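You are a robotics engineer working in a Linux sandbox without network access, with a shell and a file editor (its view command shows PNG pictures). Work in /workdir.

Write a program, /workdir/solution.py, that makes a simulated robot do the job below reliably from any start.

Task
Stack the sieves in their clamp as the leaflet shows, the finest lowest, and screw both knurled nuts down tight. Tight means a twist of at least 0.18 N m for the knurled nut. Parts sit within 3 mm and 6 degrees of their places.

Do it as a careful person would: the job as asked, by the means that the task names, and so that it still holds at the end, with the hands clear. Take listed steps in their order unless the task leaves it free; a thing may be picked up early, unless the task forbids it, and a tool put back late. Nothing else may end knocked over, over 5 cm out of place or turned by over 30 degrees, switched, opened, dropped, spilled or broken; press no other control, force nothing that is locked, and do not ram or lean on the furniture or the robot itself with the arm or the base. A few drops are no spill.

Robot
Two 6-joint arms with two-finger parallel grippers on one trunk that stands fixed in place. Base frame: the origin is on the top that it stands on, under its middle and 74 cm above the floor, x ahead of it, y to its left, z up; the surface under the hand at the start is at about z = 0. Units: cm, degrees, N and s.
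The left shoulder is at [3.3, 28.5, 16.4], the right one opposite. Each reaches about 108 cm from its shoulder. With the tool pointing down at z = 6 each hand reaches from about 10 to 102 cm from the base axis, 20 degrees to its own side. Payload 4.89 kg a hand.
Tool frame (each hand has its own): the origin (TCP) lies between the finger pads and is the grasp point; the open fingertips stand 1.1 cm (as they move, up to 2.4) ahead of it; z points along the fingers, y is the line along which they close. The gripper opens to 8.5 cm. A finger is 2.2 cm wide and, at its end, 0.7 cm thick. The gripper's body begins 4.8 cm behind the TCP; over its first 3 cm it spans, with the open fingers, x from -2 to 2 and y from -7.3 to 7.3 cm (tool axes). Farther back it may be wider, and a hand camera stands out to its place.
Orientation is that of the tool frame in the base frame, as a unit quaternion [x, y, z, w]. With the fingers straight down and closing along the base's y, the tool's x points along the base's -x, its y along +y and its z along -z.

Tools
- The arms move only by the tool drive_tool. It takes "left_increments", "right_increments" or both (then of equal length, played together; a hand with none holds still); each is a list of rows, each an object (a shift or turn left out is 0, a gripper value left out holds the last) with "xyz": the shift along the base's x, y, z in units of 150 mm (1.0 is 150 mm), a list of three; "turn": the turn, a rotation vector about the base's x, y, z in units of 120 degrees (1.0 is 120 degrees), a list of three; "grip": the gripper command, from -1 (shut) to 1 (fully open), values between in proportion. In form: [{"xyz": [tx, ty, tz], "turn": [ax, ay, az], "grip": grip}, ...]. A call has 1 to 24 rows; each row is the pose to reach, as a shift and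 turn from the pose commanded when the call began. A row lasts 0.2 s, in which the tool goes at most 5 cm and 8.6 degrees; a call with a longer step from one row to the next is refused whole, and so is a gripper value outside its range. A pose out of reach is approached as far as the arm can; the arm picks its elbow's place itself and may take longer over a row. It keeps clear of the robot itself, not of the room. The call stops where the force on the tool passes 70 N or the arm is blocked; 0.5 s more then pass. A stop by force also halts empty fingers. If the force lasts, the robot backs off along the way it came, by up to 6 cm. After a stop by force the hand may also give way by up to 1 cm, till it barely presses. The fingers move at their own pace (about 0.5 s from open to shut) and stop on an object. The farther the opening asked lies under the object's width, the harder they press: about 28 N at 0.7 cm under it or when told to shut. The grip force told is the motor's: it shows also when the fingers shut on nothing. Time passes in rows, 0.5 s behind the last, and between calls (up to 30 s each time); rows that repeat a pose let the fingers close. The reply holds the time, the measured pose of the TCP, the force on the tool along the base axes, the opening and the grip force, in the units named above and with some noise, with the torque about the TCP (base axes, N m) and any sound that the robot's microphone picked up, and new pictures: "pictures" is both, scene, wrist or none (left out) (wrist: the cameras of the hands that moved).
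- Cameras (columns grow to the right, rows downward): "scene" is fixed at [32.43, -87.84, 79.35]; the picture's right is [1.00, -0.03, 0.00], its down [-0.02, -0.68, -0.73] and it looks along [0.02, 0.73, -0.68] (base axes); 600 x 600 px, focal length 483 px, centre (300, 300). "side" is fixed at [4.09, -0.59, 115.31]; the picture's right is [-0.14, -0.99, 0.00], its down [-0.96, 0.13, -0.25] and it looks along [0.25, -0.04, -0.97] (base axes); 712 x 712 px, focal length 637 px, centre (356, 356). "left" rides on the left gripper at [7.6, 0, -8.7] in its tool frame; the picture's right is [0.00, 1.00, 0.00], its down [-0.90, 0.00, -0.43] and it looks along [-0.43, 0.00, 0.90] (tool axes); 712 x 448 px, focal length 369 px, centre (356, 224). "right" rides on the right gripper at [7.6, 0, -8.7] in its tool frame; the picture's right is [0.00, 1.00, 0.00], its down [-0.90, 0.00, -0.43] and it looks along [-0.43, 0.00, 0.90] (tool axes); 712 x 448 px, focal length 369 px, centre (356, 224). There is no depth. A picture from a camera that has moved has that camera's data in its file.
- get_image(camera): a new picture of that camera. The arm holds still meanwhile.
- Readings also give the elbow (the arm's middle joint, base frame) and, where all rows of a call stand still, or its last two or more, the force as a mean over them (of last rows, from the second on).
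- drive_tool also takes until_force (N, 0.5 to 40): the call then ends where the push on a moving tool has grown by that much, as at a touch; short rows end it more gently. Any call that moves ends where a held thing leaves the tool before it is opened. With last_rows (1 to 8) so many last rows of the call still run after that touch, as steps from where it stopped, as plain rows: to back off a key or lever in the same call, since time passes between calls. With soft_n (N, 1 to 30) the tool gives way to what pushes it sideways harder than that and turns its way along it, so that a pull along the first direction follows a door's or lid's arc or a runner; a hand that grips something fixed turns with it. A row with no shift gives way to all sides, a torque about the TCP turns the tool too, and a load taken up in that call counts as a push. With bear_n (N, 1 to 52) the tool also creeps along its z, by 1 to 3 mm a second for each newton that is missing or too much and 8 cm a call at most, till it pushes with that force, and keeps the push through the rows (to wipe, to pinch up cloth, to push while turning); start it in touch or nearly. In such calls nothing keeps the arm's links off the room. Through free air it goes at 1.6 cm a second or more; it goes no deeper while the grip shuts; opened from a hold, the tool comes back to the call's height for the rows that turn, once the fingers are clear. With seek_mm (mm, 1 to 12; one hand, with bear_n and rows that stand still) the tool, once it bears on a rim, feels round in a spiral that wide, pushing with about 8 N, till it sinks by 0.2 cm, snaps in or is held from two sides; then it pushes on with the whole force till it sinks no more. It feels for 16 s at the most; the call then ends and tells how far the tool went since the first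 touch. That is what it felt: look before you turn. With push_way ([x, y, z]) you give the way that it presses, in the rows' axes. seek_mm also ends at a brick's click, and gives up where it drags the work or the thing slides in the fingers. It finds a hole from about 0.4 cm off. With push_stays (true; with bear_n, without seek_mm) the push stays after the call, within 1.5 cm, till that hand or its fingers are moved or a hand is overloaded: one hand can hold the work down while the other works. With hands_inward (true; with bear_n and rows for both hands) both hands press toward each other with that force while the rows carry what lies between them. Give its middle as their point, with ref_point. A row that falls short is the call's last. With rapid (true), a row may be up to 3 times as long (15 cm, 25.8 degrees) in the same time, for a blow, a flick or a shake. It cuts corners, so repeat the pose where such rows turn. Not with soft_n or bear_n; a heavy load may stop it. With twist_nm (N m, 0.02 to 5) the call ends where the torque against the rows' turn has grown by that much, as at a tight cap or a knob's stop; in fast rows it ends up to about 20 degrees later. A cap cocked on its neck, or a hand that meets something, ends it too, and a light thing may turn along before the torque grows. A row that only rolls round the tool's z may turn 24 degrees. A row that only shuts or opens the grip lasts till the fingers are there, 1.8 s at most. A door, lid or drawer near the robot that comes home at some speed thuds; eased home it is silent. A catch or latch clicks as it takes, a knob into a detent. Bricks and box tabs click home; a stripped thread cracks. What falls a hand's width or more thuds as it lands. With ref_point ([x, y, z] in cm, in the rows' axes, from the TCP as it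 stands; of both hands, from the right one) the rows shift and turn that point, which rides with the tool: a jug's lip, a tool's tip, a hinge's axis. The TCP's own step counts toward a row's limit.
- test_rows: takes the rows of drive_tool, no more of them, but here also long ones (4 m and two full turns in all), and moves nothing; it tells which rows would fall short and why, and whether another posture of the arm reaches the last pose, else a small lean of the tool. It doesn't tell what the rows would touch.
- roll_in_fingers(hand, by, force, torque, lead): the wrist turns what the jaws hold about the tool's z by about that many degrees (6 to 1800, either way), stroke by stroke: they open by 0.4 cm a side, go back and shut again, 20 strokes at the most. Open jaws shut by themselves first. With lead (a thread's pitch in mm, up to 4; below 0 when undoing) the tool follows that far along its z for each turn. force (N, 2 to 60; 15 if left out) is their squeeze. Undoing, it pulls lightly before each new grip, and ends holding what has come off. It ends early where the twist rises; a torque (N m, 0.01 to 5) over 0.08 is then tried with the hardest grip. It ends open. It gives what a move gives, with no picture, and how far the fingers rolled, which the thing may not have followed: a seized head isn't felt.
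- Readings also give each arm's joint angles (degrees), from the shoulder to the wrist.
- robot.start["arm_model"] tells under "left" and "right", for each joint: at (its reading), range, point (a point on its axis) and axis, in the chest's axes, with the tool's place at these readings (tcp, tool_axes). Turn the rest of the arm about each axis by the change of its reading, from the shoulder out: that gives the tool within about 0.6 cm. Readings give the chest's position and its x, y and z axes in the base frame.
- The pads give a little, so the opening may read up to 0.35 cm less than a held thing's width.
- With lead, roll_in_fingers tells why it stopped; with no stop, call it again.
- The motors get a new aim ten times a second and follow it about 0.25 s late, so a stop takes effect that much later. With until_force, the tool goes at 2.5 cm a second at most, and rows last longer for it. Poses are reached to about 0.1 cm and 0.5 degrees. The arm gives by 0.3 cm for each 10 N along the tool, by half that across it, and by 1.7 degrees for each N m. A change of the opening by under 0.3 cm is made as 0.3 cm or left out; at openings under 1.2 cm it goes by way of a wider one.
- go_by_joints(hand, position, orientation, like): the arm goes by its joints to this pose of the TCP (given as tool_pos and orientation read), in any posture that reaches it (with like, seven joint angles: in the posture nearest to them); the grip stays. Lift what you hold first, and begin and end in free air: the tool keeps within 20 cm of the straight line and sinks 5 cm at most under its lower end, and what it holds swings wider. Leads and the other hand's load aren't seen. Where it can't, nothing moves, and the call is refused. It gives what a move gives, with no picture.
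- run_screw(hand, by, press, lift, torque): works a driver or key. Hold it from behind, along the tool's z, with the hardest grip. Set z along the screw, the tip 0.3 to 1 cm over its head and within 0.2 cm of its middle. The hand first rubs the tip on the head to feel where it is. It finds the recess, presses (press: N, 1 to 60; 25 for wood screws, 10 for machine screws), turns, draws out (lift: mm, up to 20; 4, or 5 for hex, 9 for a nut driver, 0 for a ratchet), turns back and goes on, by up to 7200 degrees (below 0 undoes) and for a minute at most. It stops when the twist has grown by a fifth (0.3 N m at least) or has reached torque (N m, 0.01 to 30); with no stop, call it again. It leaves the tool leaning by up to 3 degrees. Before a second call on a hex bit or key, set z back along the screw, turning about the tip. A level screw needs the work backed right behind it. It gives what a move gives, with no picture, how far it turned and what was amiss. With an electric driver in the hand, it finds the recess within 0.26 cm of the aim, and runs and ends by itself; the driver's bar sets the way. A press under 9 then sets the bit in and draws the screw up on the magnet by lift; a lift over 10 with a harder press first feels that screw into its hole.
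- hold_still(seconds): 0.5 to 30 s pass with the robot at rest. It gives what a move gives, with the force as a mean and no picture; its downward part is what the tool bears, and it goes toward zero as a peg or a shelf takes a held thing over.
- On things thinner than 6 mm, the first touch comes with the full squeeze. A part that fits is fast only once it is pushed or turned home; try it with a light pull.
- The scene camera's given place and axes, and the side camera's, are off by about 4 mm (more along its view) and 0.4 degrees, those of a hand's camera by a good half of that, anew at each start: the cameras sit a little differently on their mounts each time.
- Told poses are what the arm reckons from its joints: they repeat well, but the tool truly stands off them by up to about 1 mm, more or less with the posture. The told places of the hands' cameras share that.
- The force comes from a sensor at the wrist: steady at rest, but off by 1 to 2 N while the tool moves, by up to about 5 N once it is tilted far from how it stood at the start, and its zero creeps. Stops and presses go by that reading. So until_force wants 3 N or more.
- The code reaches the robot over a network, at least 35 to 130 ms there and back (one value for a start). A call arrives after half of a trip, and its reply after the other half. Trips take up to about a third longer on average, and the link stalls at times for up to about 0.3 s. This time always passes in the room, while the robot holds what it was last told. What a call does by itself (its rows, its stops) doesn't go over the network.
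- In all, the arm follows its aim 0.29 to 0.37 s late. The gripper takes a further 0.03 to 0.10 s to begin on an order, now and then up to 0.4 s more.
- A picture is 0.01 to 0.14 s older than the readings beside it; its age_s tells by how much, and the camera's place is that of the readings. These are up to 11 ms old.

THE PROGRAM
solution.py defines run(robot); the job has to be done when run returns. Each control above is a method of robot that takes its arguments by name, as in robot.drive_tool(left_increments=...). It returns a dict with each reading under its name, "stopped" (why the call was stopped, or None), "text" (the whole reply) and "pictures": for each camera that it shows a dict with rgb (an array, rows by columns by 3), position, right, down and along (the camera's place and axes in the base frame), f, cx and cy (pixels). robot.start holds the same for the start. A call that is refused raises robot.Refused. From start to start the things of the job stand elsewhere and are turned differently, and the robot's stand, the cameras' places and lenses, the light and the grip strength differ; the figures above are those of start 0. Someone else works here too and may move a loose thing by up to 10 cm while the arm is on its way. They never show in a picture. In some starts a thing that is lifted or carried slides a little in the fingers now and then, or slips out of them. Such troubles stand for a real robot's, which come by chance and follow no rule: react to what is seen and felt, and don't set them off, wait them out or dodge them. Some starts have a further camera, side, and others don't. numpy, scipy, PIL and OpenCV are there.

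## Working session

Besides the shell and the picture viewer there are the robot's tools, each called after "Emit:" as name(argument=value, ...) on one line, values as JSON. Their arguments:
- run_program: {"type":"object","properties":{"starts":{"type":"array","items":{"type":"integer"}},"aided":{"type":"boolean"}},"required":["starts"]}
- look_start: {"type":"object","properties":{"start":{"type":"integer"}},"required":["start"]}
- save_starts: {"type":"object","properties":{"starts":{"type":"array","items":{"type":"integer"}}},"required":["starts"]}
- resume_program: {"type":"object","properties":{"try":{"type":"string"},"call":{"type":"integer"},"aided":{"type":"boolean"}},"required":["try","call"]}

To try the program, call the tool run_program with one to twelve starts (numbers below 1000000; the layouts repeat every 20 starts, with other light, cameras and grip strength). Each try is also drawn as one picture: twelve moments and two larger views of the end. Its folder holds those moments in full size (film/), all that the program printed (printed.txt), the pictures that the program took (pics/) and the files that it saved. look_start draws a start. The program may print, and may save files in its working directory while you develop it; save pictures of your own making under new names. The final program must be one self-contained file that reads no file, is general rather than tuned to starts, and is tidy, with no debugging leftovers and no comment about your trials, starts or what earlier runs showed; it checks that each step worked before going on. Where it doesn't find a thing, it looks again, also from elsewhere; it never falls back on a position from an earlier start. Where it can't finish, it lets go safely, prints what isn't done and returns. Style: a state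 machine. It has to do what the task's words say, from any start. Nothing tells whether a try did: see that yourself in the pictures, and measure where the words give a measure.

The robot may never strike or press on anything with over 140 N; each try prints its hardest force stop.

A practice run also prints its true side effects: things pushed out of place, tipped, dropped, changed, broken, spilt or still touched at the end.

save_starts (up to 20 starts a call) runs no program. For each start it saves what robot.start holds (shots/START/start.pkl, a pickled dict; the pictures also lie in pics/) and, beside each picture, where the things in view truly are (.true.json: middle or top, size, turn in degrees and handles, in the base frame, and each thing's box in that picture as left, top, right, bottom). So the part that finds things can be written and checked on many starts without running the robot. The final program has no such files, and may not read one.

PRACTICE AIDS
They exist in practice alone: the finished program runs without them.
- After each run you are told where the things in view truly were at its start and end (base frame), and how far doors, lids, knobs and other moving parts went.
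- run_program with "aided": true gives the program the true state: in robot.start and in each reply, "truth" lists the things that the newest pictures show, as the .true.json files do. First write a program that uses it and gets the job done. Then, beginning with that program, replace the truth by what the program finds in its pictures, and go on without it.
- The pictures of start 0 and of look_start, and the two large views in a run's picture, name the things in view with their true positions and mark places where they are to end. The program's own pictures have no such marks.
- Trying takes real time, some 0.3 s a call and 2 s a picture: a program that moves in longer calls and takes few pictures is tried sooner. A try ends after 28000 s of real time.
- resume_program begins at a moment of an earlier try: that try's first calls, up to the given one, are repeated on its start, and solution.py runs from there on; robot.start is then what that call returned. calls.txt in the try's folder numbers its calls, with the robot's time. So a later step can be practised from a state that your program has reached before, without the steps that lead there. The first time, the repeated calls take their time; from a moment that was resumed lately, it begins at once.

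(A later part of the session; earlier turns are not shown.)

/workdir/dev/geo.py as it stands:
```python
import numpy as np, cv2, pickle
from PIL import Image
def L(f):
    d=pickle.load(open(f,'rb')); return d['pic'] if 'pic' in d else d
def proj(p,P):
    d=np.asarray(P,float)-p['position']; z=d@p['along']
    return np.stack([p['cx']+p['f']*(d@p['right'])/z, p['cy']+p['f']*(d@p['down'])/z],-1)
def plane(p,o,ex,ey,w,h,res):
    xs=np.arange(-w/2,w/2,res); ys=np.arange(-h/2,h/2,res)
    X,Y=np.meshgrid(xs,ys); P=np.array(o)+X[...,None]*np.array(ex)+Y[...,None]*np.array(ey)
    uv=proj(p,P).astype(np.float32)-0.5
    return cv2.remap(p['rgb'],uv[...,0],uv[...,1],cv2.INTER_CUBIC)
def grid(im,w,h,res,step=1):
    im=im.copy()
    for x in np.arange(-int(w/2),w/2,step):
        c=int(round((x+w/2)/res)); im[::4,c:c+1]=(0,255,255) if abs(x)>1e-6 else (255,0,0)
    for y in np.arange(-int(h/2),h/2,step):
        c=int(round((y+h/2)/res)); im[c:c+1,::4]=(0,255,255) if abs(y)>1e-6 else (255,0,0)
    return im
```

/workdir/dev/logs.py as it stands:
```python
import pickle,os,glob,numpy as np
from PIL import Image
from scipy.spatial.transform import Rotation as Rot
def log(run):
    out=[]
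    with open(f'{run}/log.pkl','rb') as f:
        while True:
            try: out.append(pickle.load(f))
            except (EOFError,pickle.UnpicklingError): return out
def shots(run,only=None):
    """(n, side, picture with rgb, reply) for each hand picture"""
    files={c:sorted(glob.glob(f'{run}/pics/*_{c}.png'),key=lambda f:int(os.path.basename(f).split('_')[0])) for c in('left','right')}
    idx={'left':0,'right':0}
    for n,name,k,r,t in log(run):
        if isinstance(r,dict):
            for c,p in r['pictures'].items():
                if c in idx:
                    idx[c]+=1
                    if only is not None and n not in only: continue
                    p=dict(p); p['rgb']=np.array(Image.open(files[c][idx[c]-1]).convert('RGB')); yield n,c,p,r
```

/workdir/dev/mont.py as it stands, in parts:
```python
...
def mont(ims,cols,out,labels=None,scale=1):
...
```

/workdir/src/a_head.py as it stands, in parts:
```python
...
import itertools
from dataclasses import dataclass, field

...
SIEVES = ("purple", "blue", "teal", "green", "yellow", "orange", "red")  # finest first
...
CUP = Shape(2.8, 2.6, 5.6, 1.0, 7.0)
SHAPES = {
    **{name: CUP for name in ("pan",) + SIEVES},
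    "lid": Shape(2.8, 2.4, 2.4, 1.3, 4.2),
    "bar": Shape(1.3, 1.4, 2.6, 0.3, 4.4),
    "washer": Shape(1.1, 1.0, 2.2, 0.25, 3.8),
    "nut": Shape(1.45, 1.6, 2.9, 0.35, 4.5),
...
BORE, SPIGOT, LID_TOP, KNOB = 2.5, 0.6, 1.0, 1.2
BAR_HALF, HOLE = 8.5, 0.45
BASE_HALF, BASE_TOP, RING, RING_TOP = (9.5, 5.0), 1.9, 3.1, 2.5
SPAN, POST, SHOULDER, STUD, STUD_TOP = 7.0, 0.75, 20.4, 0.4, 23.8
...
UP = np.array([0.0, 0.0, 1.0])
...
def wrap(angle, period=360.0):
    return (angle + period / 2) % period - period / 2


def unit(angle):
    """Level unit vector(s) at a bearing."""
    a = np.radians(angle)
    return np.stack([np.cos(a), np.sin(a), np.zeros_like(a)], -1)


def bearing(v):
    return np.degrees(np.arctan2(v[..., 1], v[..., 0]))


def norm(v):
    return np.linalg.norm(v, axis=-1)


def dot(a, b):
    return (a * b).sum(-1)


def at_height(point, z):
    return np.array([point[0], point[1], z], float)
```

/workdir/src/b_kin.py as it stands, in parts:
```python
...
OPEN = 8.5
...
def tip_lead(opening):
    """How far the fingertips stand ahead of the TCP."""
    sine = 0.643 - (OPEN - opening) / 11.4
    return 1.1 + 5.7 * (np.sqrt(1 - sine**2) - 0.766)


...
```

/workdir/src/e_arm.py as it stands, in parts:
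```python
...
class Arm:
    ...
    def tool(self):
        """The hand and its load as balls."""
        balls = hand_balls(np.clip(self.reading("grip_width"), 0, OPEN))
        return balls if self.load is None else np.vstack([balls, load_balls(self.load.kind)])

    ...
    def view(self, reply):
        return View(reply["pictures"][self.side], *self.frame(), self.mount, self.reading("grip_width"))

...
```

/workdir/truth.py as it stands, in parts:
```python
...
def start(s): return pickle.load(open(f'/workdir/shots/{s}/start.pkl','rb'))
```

View /workdir/pics/m.png

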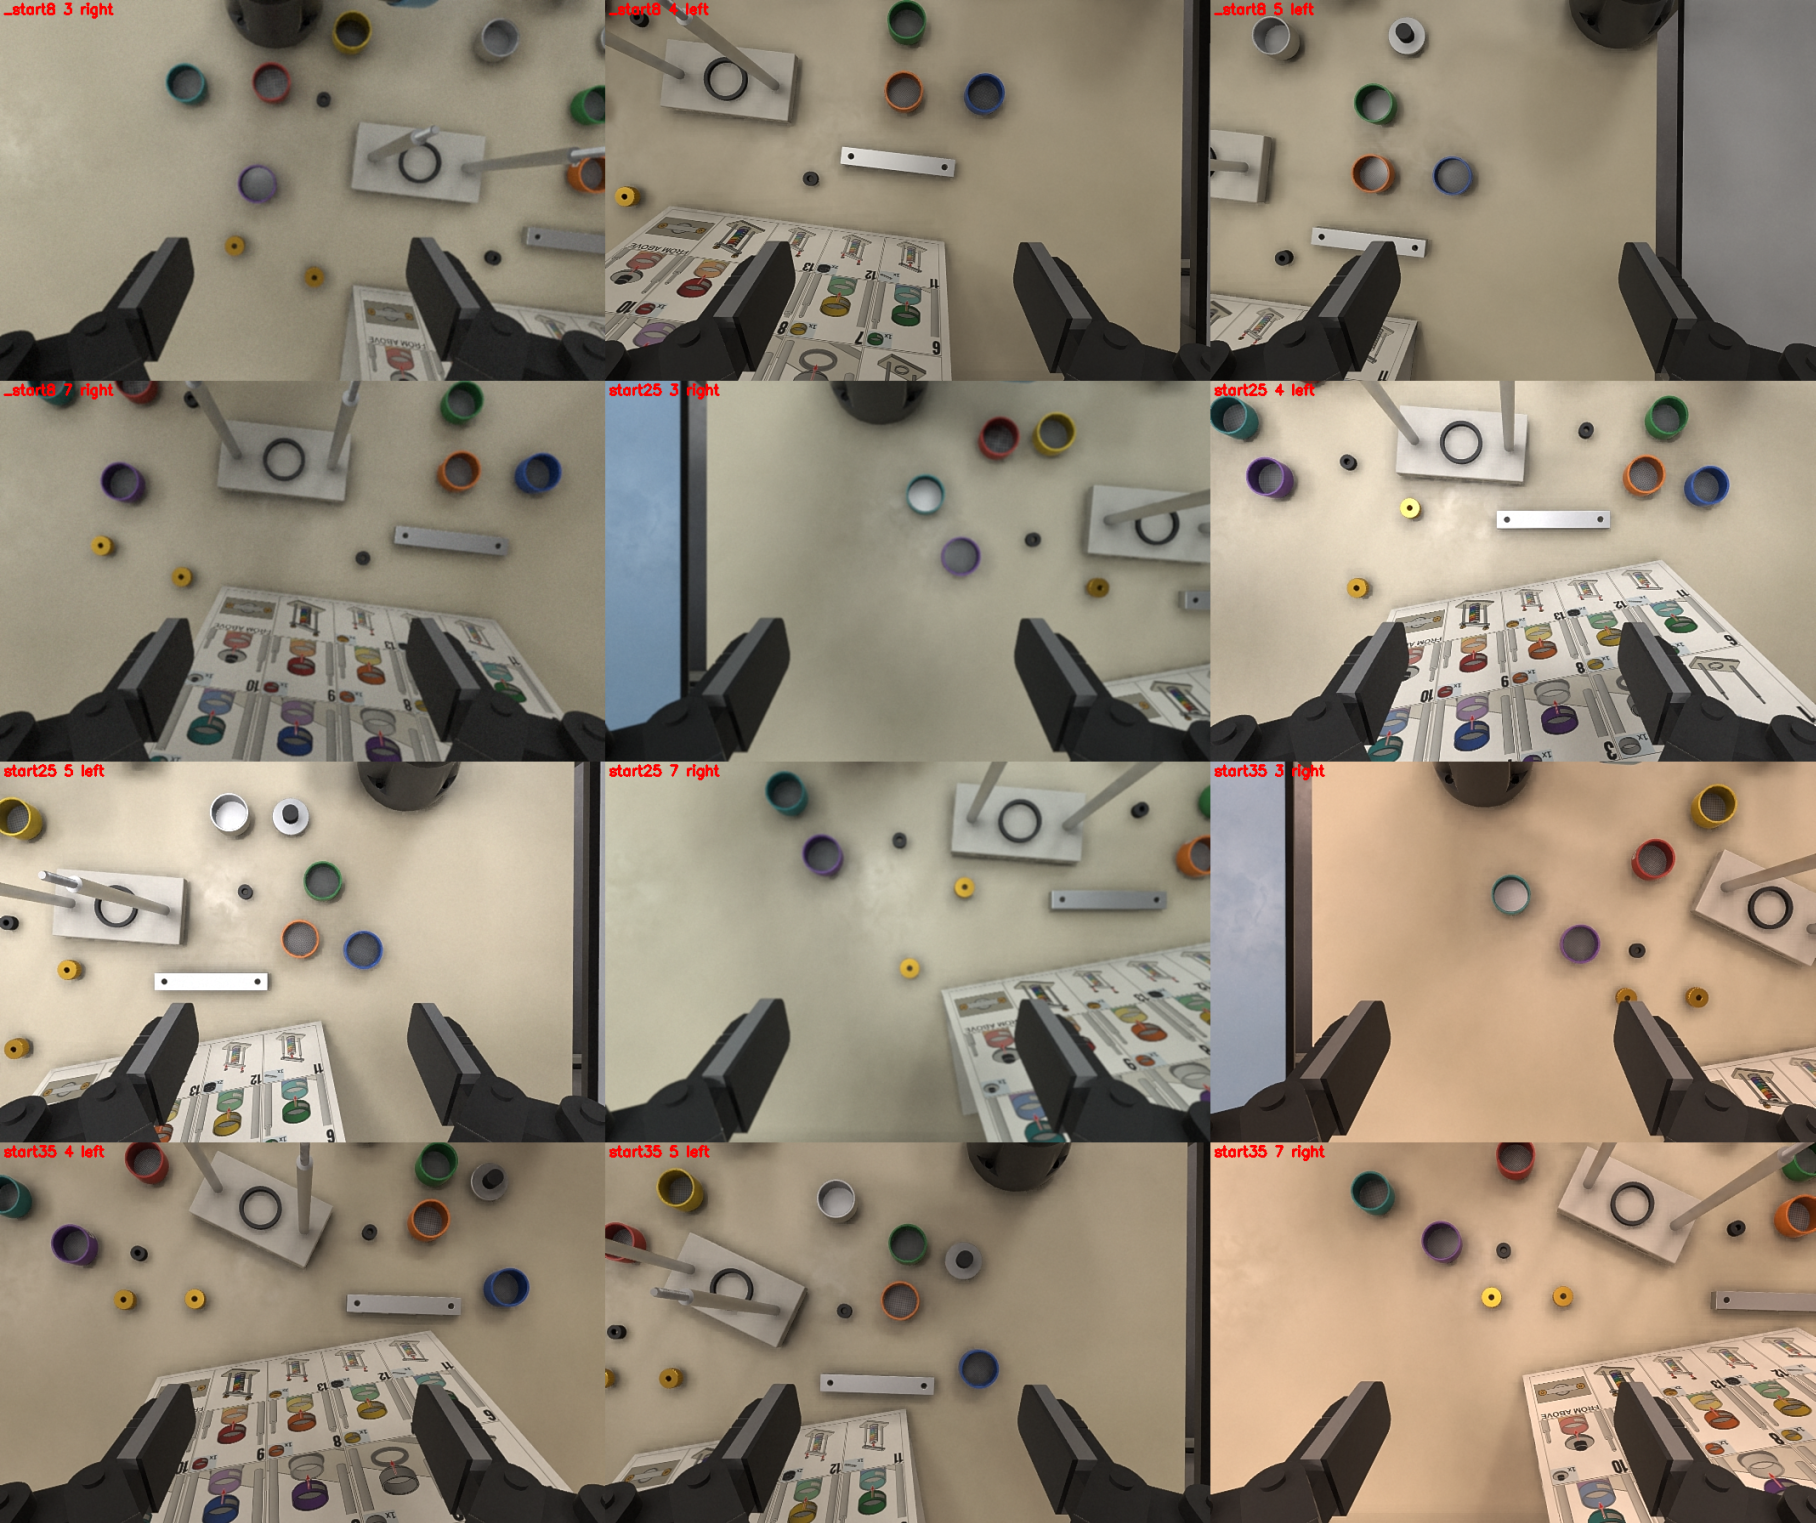

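```bash
cd /workdir; cat > src/c_see.py <<'EOF'
# ---------------------------------------------------------------- pictures and outlines

NOMINAL_MOUNT = (np.array([7.58, 0.0, -8.72]), Rotation.from_euler("zy", [90, -25.5], degrees=True).as_matrix())
ANY, DARK, VIVID = 0, 1, 2  # what lies on the inner side of an edge
FAINT = 1.5  # grey levels a pixel; a weaker edge does not count


class View:
    """A hand camera's picture, placed by the tool's pose and the camera's mount on it."""

    def __init__(self, picture, tcp, tool, mount, opening):
        self.rgb = np.asarray(picture["rgb"], np.float32)
        self.f, self.centre = picture["f"], np.array([picture["cx"], picture["cy"]]) - 0.5
        self.tcp, self.tool, self.opening = tcp, tool, opening
        self.eye, self.axes = tcp + tool @ mount[0], tool @ mount[1]

    def project(self, points):
        seen = (points - self.eye) @ self.axes
        return self.centre + self.f * seen[..., :2] / np.maximum(seen[..., 2:], 0.5)

    def on_level(self, pixels, z):
        """Where the rays of these pixels meet a height."""
        rays = np.concatenate([(pixels - self.centre) / self.f, np.ones_like(pixels[..., :1])], -1) @ self.axes.T
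        return self.eye + rays * (z - self.eye[2]) / np.minimum(rays[..., 2:], -0.05)

    @cached_property
    def open_to_view(self):
        """1 where the fingers hide nothing."""
        mask = np.zeros(self.rgb.shape[:2], np.float32)
        mask[3:-3, 3:-3] = 1
        y, z = self.opening / 2, tip_lead(self.opening)
        pad = [(1.2, y - 0.05, z + 0.1), (1.2, y + 0.85, z + 0.1), (1.2, y - 0.05, z - 3.9), (1.2, y + 1.7, z - 3.9)]
        links = [(1.5, y, z - 3.3), (1.5, y + 1.8, z - 3.0), (1.6, y + 4.2, z - 4.5), (1.6, y, z - 6), (1.6, y + 4.2, z - 6)]
        for corners, side in itertools.product((pad, links), (1, -1)):
            box = np.array([(sx * x, side * y, z) for x, y, z in corners for sx in (1, -1)])
            hull = cv2.convexHull(self.project(self.tcp + box @ self.tool.T).astype(np.float32))
            cv2.fillConvexPoly(mask, np.round(hull).astype(np.int32), 0)
        return mask

    @cached_property
    def balanced(self):
        """The picture in units of the table's colour."""
        rows, columns = np.mgrid[4:self.rgb.shape[0]:8, 4:self.rgb.shape[1]:8]
        spots = self.on_level(np.stack([columns, rows], -1).astype(float), 0)
        colours = self.rgb[rows, columns] + 1
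        brightness = colours.mean(-1)
        weight = self.open_to_view[rows, columns] * np.where((abs(spots[..., 0] - 28) < 27) & (abs(spots[..., 1]) < 62), 1, 0.01)
        colours = colours[(weight >= np.quantile(weight, 0.85)) & (brightness > 0.6 * np.quantile(brightness, 0.8))]
        warmth = colours[:, 0] / colours[:, 2]
        warm = colours[(warmth >= np.quantile(warmth, 0.4)) & (warmth <= np.quantile(warmth, 0.8))]
        return cv2.GaussianBlur(self.rgb, (0, 0), 0.7) / np.median(warm if len(warm) else self.rgb[0] + 1, 0).astype(np.float32)

    @cached_property
    def tint(self):
        """Two colour coordinates that shade does not change; the table's are zero."""
        r, g, b = cv2.split(self.balanced)
        return np.dstack([r - g, (r + g - 2 * b) / 3**0.5]) / (r + g + b + 0.15)[..., None]

    @cached_property
    def slopes(self):
        """Gradients by column and by row of brightness, vividness and the two tints."""
        layers = np.dstack([150 * self.balanced.mean(-1), 250 * norm(self.tint), 250 * self.tint])
        return [cv2.Sobel(layers, cv2.CV_32F, *order, scale=1 / 8) for order in ((1, 0), (0, 1))]

    def edge_strength(self, pixels, normals, inside):
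        """How strong an edge of the given kind is at each pixel, across its outward normal."""
        across = sum(sample(slope, pixels) * normals[..., i, None] for i, slope in enumerate(self.slopes))
        either = norm(across[..., [0, 2, 3]])
        return np.maximum(np.choose(inside, [either, across[..., 0], -across[..., 1]]), 0)


def sample(image, pixels):
    flat = pixels.reshape(-1, 1, 2).astype(np.float32)
    values = np.concatenate([cv2.remap(image, flat[i:i + 30000], None, cv2.INTER_LINEAR) for i in range(0, len(flat), 30000)])
    return values.reshape(pixels.shape[:-1] + image.shape[2:])


def edges(points, tangents, inside):
    """Edge points as rows of place, direction (anticlockwise round what they bound) and kind."""
    points = np.asarray(points, float).reshape(-1, 3)
    return np.column_stack([points, np.broadcast_to(tangents, points.shape), np.full(len(points), inside)])


def line(a, b, count, inside=ANY):
    return edges(np.linspace(a, b, count), np.subtract(b, a) / norm(np.subtract(b, a)), inside)


def arc(radius, z, eye=None, near=True, inside=ANY, centre=(0, 0), count=48, hollow=False):
    """A level circle; given the eye, only its part that faces the eye, or only the rest."""
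    angles = np.arange(count) * 360 / count
    points = at_height(centre, z) + radius * unit(angles)
    keep = np.ones(count, bool) if eye is None else (dot(eye - points, unit(angles)) > 0) == near
    return edges(points, unit(angles + (-90 if hollow else 90)), inside)[keep]


def flanks(radius, low, high, eye, count, inside=ANY, centre=(0, 0)):
    """The two straight sides of an upright cylinder."""
    towards = (eye - at_height(centre, 0))[:2]
    if norm(towards) < 1.3 * radius:
        return np.zeros((0, 7))
    half = np.degrees(np.arccos(radius / norm(towards)))
    left, right = (at_height(centre, 0) + radius * unit(bearing(towards) + s * half) for s in (1, -1))
    return np.vstack([line(left + low * UP, left + high * UP, count, inside),
                      line(right + high * UP, right + low * UP, count, inside)])


def can(radius, low, high, eye, inside=ANY, centre=(0, 0), count=48):
    """The silhouette of an upright cylinder."""
    return np.vstack([arc(radius, high, eye, False, inside, centre, count), arc(radius, low, eye, True, inside, centre, count)])


def rectangle(half, z, count):
    corners = [np.array([sx * half[0], sy * half[1], z]) for sx, sy in ((1, 1), (-1, 1), (-1, -1), (1, -1))]
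    return np.vstack([line(a + 0.06 * (b - a), b + 0.06 * (a - b), max(4, int(count * norm(b - a) / 4 / sum(half))))
                      for a, b in zip(corners, corners[1:] + corners[:1])])


@dataclass
class Fit:
    """Where a body stands, and the share of its outline that was in view and that was found there."""
    origin: np.ndarray
    axes: np.ndarray
    in_view: float = 0.0
    found: float = 0.0

    @property
    def angle(self):
        return bearing(self.axes[:, 0])


def level_axes(angle):
    return np.stack([unit(angle), unit(angle + 90.0), UP], -1)


def projected(view, outline, origin, axes):
    points = origin[..., None, :] + outline[:, :3] @ np.swapaxes(axes, -1, -2)
    pixels = view.project(points)
    along = view.project(points + 0.02 * outline[:, 3:6] @ np.swapaxes(axes, -1, -2)) - pixels
    along /= norm(along)[..., None] + 1e-9
    return points, pixels, np.stack([-along[..., 1], along[..., 0]], -1)


def best_shift(view, shape, origin, axes, shifts, turns=(0.0,), hidden=None):
    """The shift and level turn at which an outline lies best on the picture's edges."""
    outline = shape((view.eye - origin) @ axes)
    mask = view.open_to_view if hidden is None else hidden
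    best = (-1.0, origin, axes)
    for turn in turns:
        turned = level_axes(turn) @ axes
        _, pixels, normals = projected(view, outline, origin + shifts, turned)
        strength = view.edge_strength(pixels, normals, outline[:, 6].astype(int))
        shown = sample(mask, pixels)
        score = (shown * strength / (strength + 6)).sum(1) / (shown.sum(1) + 0.25 * len(outline))
        if score.max() > best[0]:
            best = (score.max(), origin + shifts[score.argmax()], turned)
    return best[1:]


def refine(view, shape, origin, axes, spread, reaches=(4, 3, 2, 1.5), mask=None):
    """Fit an outline to the picture's edges; spread holds how far each shift and turn (body axes) is in doubt."""
    mask = view.open_to_view if mask is None else mask
    scale = np.array(spread, float) * [1, 1, 1, *[np.pi / 180] * 3]
    moved = np.zeros(6)
    for reach in reaches:
        outline = shape((view.eye - origin) @ axes)
        points, pixels, normals = projected(view, outline, origin, axes)
        steps = np.arange(-reach - 1, reach + 1.01, 0.25)
        profile = view.edge_strength(pixels[:, None] + steps[:, None] * normals[:, None], normals[:, None],
                                     outline[:, 6:].astype(int))
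        profile = cv2.GaussianBlur(profile.astype(np.float32), (9, 1), 1.8, borderType=cv2.BORDER_REPLICATE)
        peaks = (profile[:, 1:-1] >= profile[:, :-2]) & (profile[:, 1:-1] > profile[:, 2:])
        rated = peaks * np.sqrt(profile[:, 1:-1]) * np.exp(-0.5 * (steps[1:-1] / reach) ** 2)
        offset, strength = steps[1:-1][rated.argmax(1)], (peaks * profile[:, 1:-1])[np.arange(len(rated)), rated.argmax(1)]
        shown = sample(mask, pixels) > 0.99
        motions = [np.broadcast_to(a, points.shape) for a in axes.T] + [np.cross(a, points - origin) for a in axes.T]
        jacobian = np.stack([dot(view.project(points + 1e-3 * m) - pixels, normals) * 1e3 for m in motions], 1) * scale
        step = np.zeros(6)
        for _ in range(5):
            weight = shown * strength / (strength + 4) / (1 + ((offset - jacobian @ step) / (0.35 * reach)) ** 2) ** 2
            step = np.linalg.solve(jacobian.T * weight @ jacobian + np.eye(6), jacobian.T @ (weight * offset) - moved)
        moved += step
        origin = origin + axes @ (step * scale)[:3]
        axes = axes @ Rotation.from_rotvec((step * scale)[3:]).as_matrix()
    on_edge = (abs(offset - jacobian @ step) < 0.6 + 0.02 * view.f / norm(view.eye - origin)) & (strength > FAINT)
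    return Fit(origin, axes, shown.mean(), (shown & on_edge).sum() / max(shown.sum(), 1))


EOF
sed -i 's/^from dataclasses import dataclass, field$/from dataclasses import dataclass, field\nfrom functools import cached_property/' src/a_head.py
cat > dev/env.py <<'EOF'
import sys,os,glob,time; sys.path[:0]=['/workdir','/workdir/dev']
from logs import *; from mont import mont; from truth import truth,start
for _f in sorted(glob.glob('/workdir/src/*.py')): exec(compile(open(_f).read(),_f,'exec'))
np.set_printoptions(precision=2,suppress=True,linewidth=170)
def mkview(c,p,r,mount=None):
    return View(p,np.array(r[c+'_tool_pos']),Rotation.from_quat(r[c+'_orientation']).as_matrix(),mount or NOMINAL_MOUNT,r[c+'_grip_width'])
def key(n):
    if n=='sieve clamp': return 'clamp'
    for k in SHAPES:
        if k in n.split(): return k
def draw(view,items,box=None,zoom=3):
    im=view.rgb.astype(np.uint8); x0,y0,x1,y1=box or (0,0,712,448); x0=max(0,int(x0));y0=max(0,int(y0))
    im=cv2.resize(im[y0:int(y1),x0:int(x1)],None,fx=zoom,fy=zoom,interpolation=cv2.INTER_CUBIC)
    for shape,f in items:
        o=shape((view.eye-f.origin)@f.axes); _,px,n=projected(view,o,f.origin,f.axes)
        for q,k in zip(px,o[:,6]): cv2.circle(im,tuple(np.round((q+0.5-[x0,y0])*zoom-0.5).astype(int).tolist()),1,[(255,0,0),(0,255,255),(255,0,255)][int(k)],-1)
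    return im
DATA=sorted(glob.glob('/workdir/runs/00[78]_*'))
EOF
python3 - <<'EOF'
exec(open('dev/env.py').read())
print(NOMINAL_MOUNT[1])
ims=[]
for run in DATA[:1]+DATA[5:6]:
    S=list(shots(run))
    for n,c,p,r in S[2:4]:
        v=mkview(c,p,r); im=(np.clip(v.rgb/255,0,1)**0.55*255)*(0.7+0.3*v.open_to_view[...,None]); 
        ims.append(cv2.resize(im[265:448,0:250].astype(np.uint8),None,fx=3.6,fy=3.6,interpolation=cv2.INTER_CUBIC))
mont(ims,2,'pics/m.png')
EOF
```

```text
[[ 0.   -0.9  -0.43]
 [ 1.    0.    0.  ]
 [ 0.   -0.43  0.9 ]]
```

View /workdir/pics/m.png

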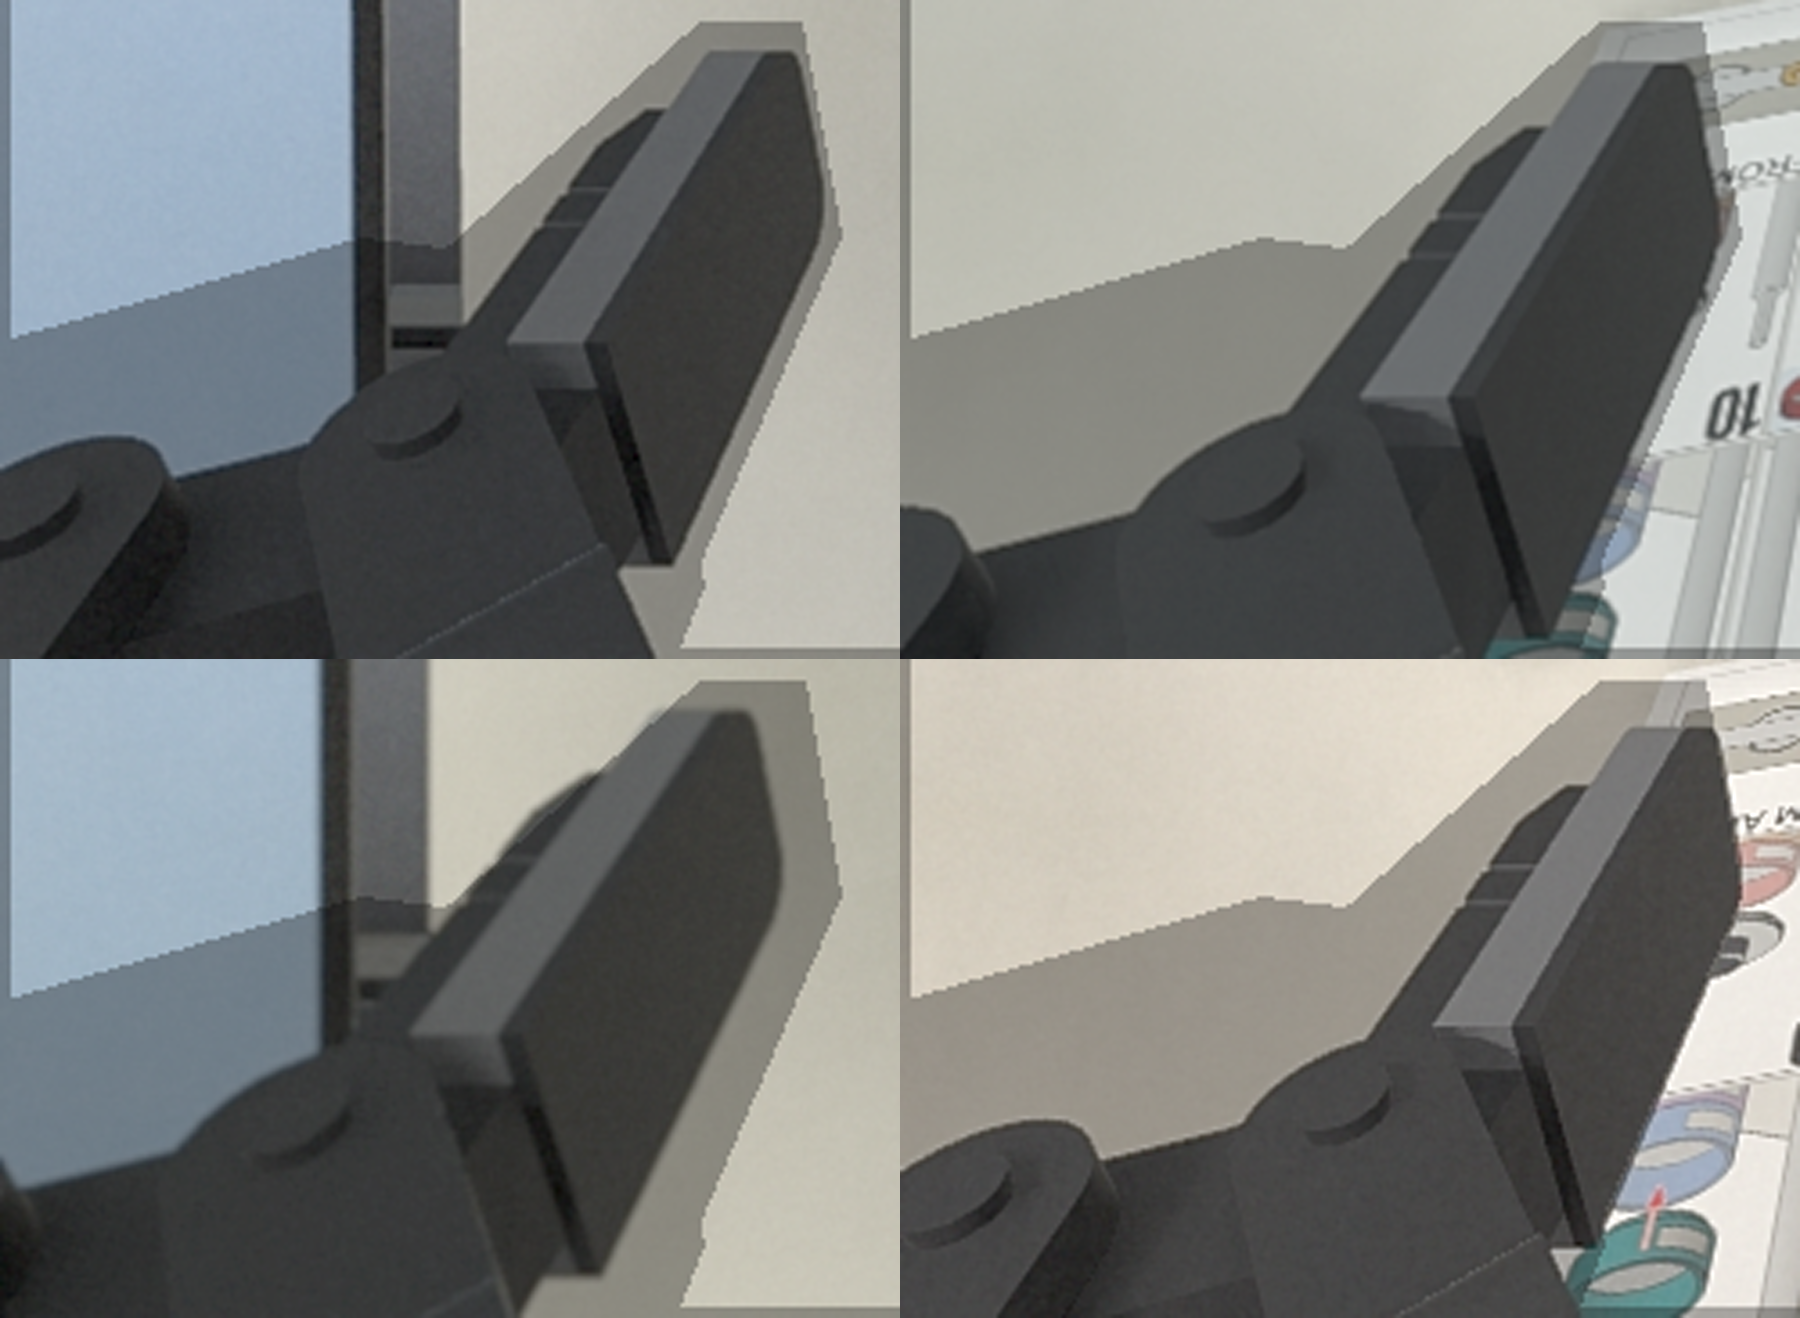

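```bash
cd /workdir; cat > dev/t_fing.py <<'EOF'
exec(open('/workdir/dev/env.py').read())
from geo import L
E=[[(-1.1,-4.26,-2.3),(-1.1,-4.26,0.3),14,DARK],[(-0.6,-4.26,1.1),(0.6,-4.26,1.1),10,DARK],[(1.1,-4.38,0.85),(1.1,-4.85,0.85),8,DARK]]
def mk(E):
    def shape(eye):
        m=np.array([1,-1,1]); return np.vstack([line(np.array(a),np.array(b),n,k) for a,b,n,k in E]+[line(np.array(b)*m,np.array(a)*m,n,k) for a,b,n,k in E])
    return shape
def cal(p,E):
    v=View(p,np.zeros(3),np.eye(3),NOMINAL_MOUNT,8.5); sh=mk(E); mask=np.zeros((448,712),np.float32); mask[3:-3,3:-3]=1
    g=np.arange(-.7,.71,.1); shifts=np.array([(x,y,z) for x in g for y in g for z in g[1::2]])
    o,a=best_shift(v,sh,np.zeros(3),np.eye(3),shifts,hidden=mask)
    cam=NOMINAL_MOUNT[0]
    sh2=lambda eye: sh(eye)-[*cam,0,0,0,0]
    f=refine(v,sh2,o+cam,a,[.5,.5,.5,.3,.3,.3],(5,3,2,1.5),mask)
    # body frame -> camera in tool frame
    pos=cam+f.axes.T@(cam-f.origin); ax=f.axes.T@NOMINAL_MOUNT[1]
    return (pos,ax),f
p=L('runs/004_start0/b1.pkl'); m,f=cal(p,E); print(m[0],f.found)
v=View(p,np.zeros(3),np.eye(3),m,8.5)
def back(v,px,x):
    d=np.array([*((np.array(px)-v.centre)/v.f),1])@v.axes.T; return v.eye+d*(x-v.eye[0])/d[0]
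E+=[[back(v,(150,333),.7),back(v,(130,361),.7),10,DARK],[back(v,(84,391.5),1.35),back(v,(56,398),1.35),8,DARK],
    [(1.1,-4.42,-2.4),(1.1,-4.42,0.5),12,ANY],[(1.1,-4.9,-2.65),(1.1,-4.5,-2.65),6,ANY]]
pics=[]
for s in list(range(36))+[54,74,94,114]:
    st=start(s); pics+=[st['pictures'][c] for c in('left','right')]
for it in range(3):
    R=[];M=[];F=[]
    for p in pics:
        m,f=cal(p,E); v=View(p,np.zeros(3),np.eye(3),m,8.5); o=mk(E)(0); P,px,nr=projected(v,o,np.zeros(3),np.eye(3))
        st=np.arange(-3,3.01,.25); pr=v.edge_strength(px[:,None]+st[:,None]*nr[:,None],nr[:,None],o[:,6:].astype(int))
        pr=cv2.GaussianBlur(pr.astype(np.float32),(9,1),1.8,borderType=cv2.BORDER_REPLICATE)
        R.append(st[pr.argmax(1)]); M.append([*m[0],*Rotation.from_matrix(m[1]@NOMINAL_MOUNT[1].T).as_rotvec(degrees=True)]); F.append(f.found)
    R=np.array(R); M=np.array(M); h=R.shape[1]//2
    print('mean',M.mean(0),'sd',M.std(0),'found',np.quantile(F,[0,.1,.5]))
    v=View(p,np.zeros(3),np.eye(3),NOMINAL_MOUNT,8.5); P,px,nr=projected(v,mk(E)(0),np.zeros(3),np.eye(3)); i=0
    for e in E:
        n=e[2]; r=np.median(np.vstack([R[:,i:i+n],R[:,h+i:h+i+n][:,::-1]]),0); c=np.polyfit(np.linspace(0,1,n),r,1)
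        print(np.array(e[0]),np.array(e[1]),r[[0,n//2,-1]],'mad',np.median(abs(R[:,i:i+n]-r)))
        if E.index(e)>=2 if False else [id(x) for x in E].index(id(e))>=2:
            e[0]=back(v,px[i]+nr[i]*c[1],e[0][0]); e[1]=back(v,px[i+n-1]+nr[i]*(c[0]+c[1]),e[1][0])
        i+=n
pickle.dump(E,open('/tmp/E.pkl','wb'))
EOF
time python3 dev/t_fing.py
```

```text
[ 7.67  0.04 -8.91] 1.0
mean [ 7.54  0.03 -8.6   0.01  0.01  0.  ] sd [0.19 0.16 0.23 0.1  0.09 0.11] found [0.57 0.81 0.86]
[-1.1  -4.26 -2.3 ] [-1.1  -4.26  0.3 ] [-0.25 -0.25 -0.25] mad 0.25
[-0.6  -4.26  1.1 ] [ 0.6  -4.26  1.1 ] [0.5 0.5 0.5] mad 0.5
[ 1.1  -4.38  0.85] [ 1.1  -4.85  0.85] [-0.75 -0.5  -0.5 ] mad 0.5
[ 0.7  -5.55 -1.14] [ 0.7  -5.55 -2.13] [2.   2.12 2.25] mad 0.25
[ 1.35 -5.52 -3.57] [ 1.35 -5.98 -3.72] [ 0.25  0.   -0.25] mad 0.0
[ 1.1  -4.42 -2.4 ] [ 1.1  -4.42  0.5 ] [0. 0. 0.] mad 0.0
[ 1.1  -4.9  -2.65] [ 1.1  -4.5  -2.65] [-1.5 -2.5 -2.5] mad 0.5
mean [ 7.55  0.03 -8.59  0.   -0.05  0.  ] sd [0.18 0.15 0.24 0.12 0.12 0.1 ] found [0.7  0.96 0.99]
[-1.1  -4.26 -2.3 ] [-1.1  -4.26  0.3 ] [-0.5  -0.5  -0.38] mad 0.25
[-0.6  -4.26  1.1 ] [ 0.6  -4.26  1.1 ] [0.5 0.5 0.5] mad 0.25
[ 1.1  -4.36  0.8 ] [ 1.1  -4.84  0.83] [ 0.    0.   -0.25] mad 0.25
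[ 0.7  -5.61 -1.09] [ 0.7  -5.62 -2.09] [0. 0. 0.] mad 0.0
[ 1.35 -5.53 -3.57] [ 1.35 -5.98 -3.73] [0. 0. 0.] mad 0.0
[ 1.1  -4.42 -2.4 ] [ 1.1  -4.42  0.5 ] [0. 0. 0.] mad 0.0
[ 1.1  -4.93 -2.6 ] [ 1.1  -4.54 -2.57] [-2.    0.    0.25] mad 0.5
mean [ 7.55  0.03 -8.59  0.   -0.08 -0.  ] sd [0.18 0.15 0.23 0.12 0.12 0.1 ] found [0.81 0.96 0.99]
[-1.1  -4.26 -2.3 ] [-1.1  -4.26  0.3 ] [-0.5  -0.5  -0.25] mad 0.25
[-0.6  -4.26  1.1 ] [ 0.6  -4.26  1.1 ] [0.5 0.5 0.5] mad 0.25
[ 1.1  -4.36  0.8 ] [ 1.1  -4.84  0.81] [0. 0. 0.] mad 0.25
[ 0.7  -5.61 -1.09] [ 0.7  -5.62 -2.09] [0. 0. 0.] mad 0.0
[ 1.35 -5.53 -3.57] [ 1.35 -5.98 -3.73] [0. 0. 0.] mad 0.0
[ 1.1  -4.42 -2.4 ] [ 1.1  -4.42  0.5 ] [0. 0. 0.] mad 0.0
[ 1.1  -4.95 -2.56] [ 1.1  -4.53 -2.59] [ 0.38  0.12 -0.25] mad 0.5
real	0m21.026s
user	0m17.652s
sys	0m3.545s
```

```bash
cd /workdir; python3 - <<'EOF'
s=open('src/c_see.py').read()
s=s.replace("turns=(0.0,), hidden=None):","turns=(0.0,), mask=None):").replace("mask = view.open_to_view if hidden is None else hidden","mask = view.open_to_view if mask is None else mask")
s+='''FINGER_EDGES = (  # of the open finger on the picture's left, in the tool frame
    ((-1.1, -4.27, -2.3), (-1.1, -4.27, 0.3), 14, DARK), ((-0.6, -4.245, 1.1), (0.6, -4.245, 1.1), 10, DARK),
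    ((1.1, -4.36, 0.8), (1.1, -4.84, 0.81), 8, DARK), ((0.7, -5.61, -1.09), (0.7, -5.62, -2.09), 10, DARK),
    ((1.35, -5.53, -3.57), (1.35, -5.98, -3.73), 8, DARK), ((1.1, -4.42, -2.4), (1.1, -4.42, 0.5), 12, ANY),
    ((1.1, -4.9, -2.57), (1.1, -4.55, -2.59), 6, ANY))


def fingers_outline(eye):
    """Both open fingers, measured from the camera's nominal place."""
    place, flip = NOMINAL_MOUNT[0], np.array([1, -1, 1])
    return np.vstack([line(a - place, b - place, count, inside) for a, b, count, inside in FINGER_EDGES]
                     + [line(b * flip - place, a * flip - place, count, inside) for a, b, count, inside in FINGER_EDGES])


def fitted_mount(picture):
    """The camera's mount as the open fingers in its picture show it, and how well they matched."""
    place, axes = NOMINAL_MOUNT
    view = View(picture, np.zeros(3), np.eye(3), NOMINAL_MOUNT, OPEN)
    frame = np.pad(np.ones(np.array(view.rgb.shape[:2]) - 6, np.float32), 3)
    shifts = grid(0.8, 0.1)[:, None] + np.arange(-0.6, 0.7, 0.2)[:, None] * UP
    origin, turned = best_shift(view, fingers_outline, place, np.eye(3), shifts.reshape(-1, 3), mask=frame)
    fit = refine(view, fingers_outline, origin, turned, (0.5, 0.5, 0.5, 0.25, 0.25, 0.25), (5, 3, 2, 1.5), frame)
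    return (place + (place - fit.origin) @ fit.axes, fit.axes.T @ axes), fit.found


def grid(reach, step):
    """Level shifts up to a reach."""
    line_up = np.arange(-round(reach / step), round(reach / step) + 1) * step
    shifts = np.array([(x, y, 0.0) for x in line_up for y in line_up])
    return shifts[norm(shifts) <= reach + step / 2]


def sieve_outline(eye):
    return np.vstack([can(CUP.radius, SPIGOT, CUP.height, eye, VIVID, count=72),
                      arc(BORE, CUP.height, eye * [1, 1, 0] * 9, True, VIVID, count=72, hollow=True)])


def pan_outline(eye):
    return np.vstack([arc(CUP.radius, CUP.height, count=72), arc(BORE, CUP.height, count=72),
                      arc(CUP.radius, SPIGOT, eye)])


def lid_outline(eye):
    return np.vstack([can(CUP.radius, SPIGOT, LID_TOP, eye), can(KNOB, LID_TOP, SHAPES["lid"].height, eye, DARK)])


def washer_outline(eye):
    shape = SHAPES["washer"]
    return np.vstack([can(shape.radius, 0, shape.height, eye, DARK), arc(HOLE, shape.height, eye * 99, count=16)])


def nut_outline(eye):
    shape = SHAPES["nut"]
    return np.vstack([can(shape.radius, 0, shape.height, eye, VIVID), arc(HOLE, shape.height, count=16)])


def bar_outline(eye):
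    shape = SHAPES["bar"]
    return np.vstack([rectangle((BAR_HALF, shape.radius), shape.height, 90)]
                     + [arc(HOLE, shape.height, centre=(x, 0), count=20) for x in (SPAN, -SPAN)])


OUTLINES = {**{name: sieve_outline for name in SIEVES}, "pan": pan_outline, "lid": lid_outline,
            "washer": washer_outline, "nut": nut_outline, "bar": bar_outline}


def ring_outline(eye):
    return np.vstack([can(RING, BASE_TOP, RING_TOP, eye, DARK),
                      arc(BORE, RING_TOP, eye, True, DARK, hollow=True), arc(BORE, BASE_TOP, eye, False, DARK, hollow=True)])


def stud_outline(eye, x=0.0, low=SHOULDER):
    return np.vstack([arc(STUD, STUD_TOP, eye, False, centre=(x, 0), count=24),
                      flanks(STUD, low + 0.3, STUD_TOP - 0.2, eye, 10, centre=(x, 0))])


def clamp_outline(eye):
    posts = [np.vstack([flanks(POST, BASE_TOP + 1, SHOULDER - 0.3, eye, 14, centre=(x, 0)), stud_outline(eye, x)])
             for x in (SPAN, -SPAN)]
    return np.vstack([ring_outline(eye), rectangle(BASE_HALF, BASE_TOP, 90), *posts])


'''
open('src/c_see.py','w').write(s)
EOF
cat >> dev/env.py <<'EOF'
def dataset():
    """per run: list of (n,side,view,truth things)"""
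    for run in DATA:
        S=list(shots(run)); M={}
        for c in('left','right'):
            F=sorted((fitted_mount(p) for n,cc,p,r in [x for x in S if x[1]==c][:3]),key=lambda m:-m[1]); M[c]=F[0][0]
        yield run,[(n,c,mkview(c,p,r,M[c]),r['truth']) for n,c,p,r in S if n>0]
def origin_of(t): return at_height(t['centre'],t['foot_top_z'][0])
EOF
cat > dev/t_fit.py <<'EOF'
exec(open('/workdir/dev/env.py').read())
from collections import defaultdict
R=defaultdict(list); ims=defaultdict(list)
for run,V in dataset():
    for n,c,v,T in V:
        for t in T:
            k=key(t['name'])
            if k is None: continue
            o=origin_of(t); d=norm(v.eye-o)
            if k!='clamp' and d>22 or k=='clamp' and v.tcp[2]>30 or k=='clamp' and norm((v.tcp-o)[:2])>1: continue
            sh=clamp_outline if k=='clamp' else OUTLINES[k]; ax=level_axes(t['yaw'])
            o2,ax=best_shift(v,sh,o,ax,grid(0.6,0.1))
            f=refine(v,sh,o2,ax,(.5,.5,0,0,0,3 if k in('bar','clamp') else 0))
            if f.in_view<0.7: continue
            kk='sieve' if k in SIEVES else k
            R[kk].append([*((f.origin-o)@v.tool)[:2],wrap(f.angle-t['yaw']),f.found])
            if len(ims[kk])<3 and int(run.split('start')[1]) in(8,25,35,1,2):
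                px=v.project(f.origin+[0,0,1.5 if k!='clamp' else 18]); w=100 if k!='clamp' else 150
                if k=='clamp': px=v.project(f.origin+[0,0,23]+7*f.axes[:,0]); w=100
                if k in('nut','washer'): w=50
                ims[kk].append(draw(v,[(sh,f)],(px[0]-w,px[1]-w,px[0]+w,px[1]+w),200/w))
for k,r in R.items():
    r=np.array(r); print(k,len(r),'median',np.median(r,0),'sd',r.std(0),'max',abs(r[:,:2]).max(0),'minfound',np.sort(r[:,3])[:3])
mont([i for k in ims for i in ims[k][:2]],4,'pics/m.png')
EOF
time python3 dev/t_fit.py
```

```text
clamp 48 median [-0.02  0.01 -0.05  0.75] sd [0.08 0.06 0.38 0.04] max [0.21 0.21] minfound [0.64 0.67 0.67]
sieve 56 median [0.01 0.01 0.   0.67] sd [0.05 0.06 0.   0.11] max [0.16 0.13] minfound [0.43 0.47 0.53]
washer 32 median [ 0.02 -0.    0.    0.75] sd [0.05 0.06 0.   0.13] max [0.19 0.14] minfound [0.59 0.62 0.62]
nut 20 median [ 0.05 -0.    0.    0.62] sd [0.06 0.05 0.   0.09] max [0.19 0.11] minfound [0.47 0.55 0.56]
pan 15 median [ 0.06 -0.04  0.    0.63] sd [0.03 0.05 0.   0.04] max [0.12 0.12] minfound [0.57 0.59 0.59]
lid 8 median [0.04 0.02 0.   0.52] sd [0.04 0.04 0.   0.08] max [0.12 0.08] minfound [0.4  0.47 0.5 ]
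bar 4 median [ 0.   -0.02  0.27  0.82] sd [0.02 0.04 0.24 0.08] max [0.04 0.07] minfound [0.66 0.8  0.83]
real	0m11.924s
user	0m11.569s
sys	0m0.492s
```

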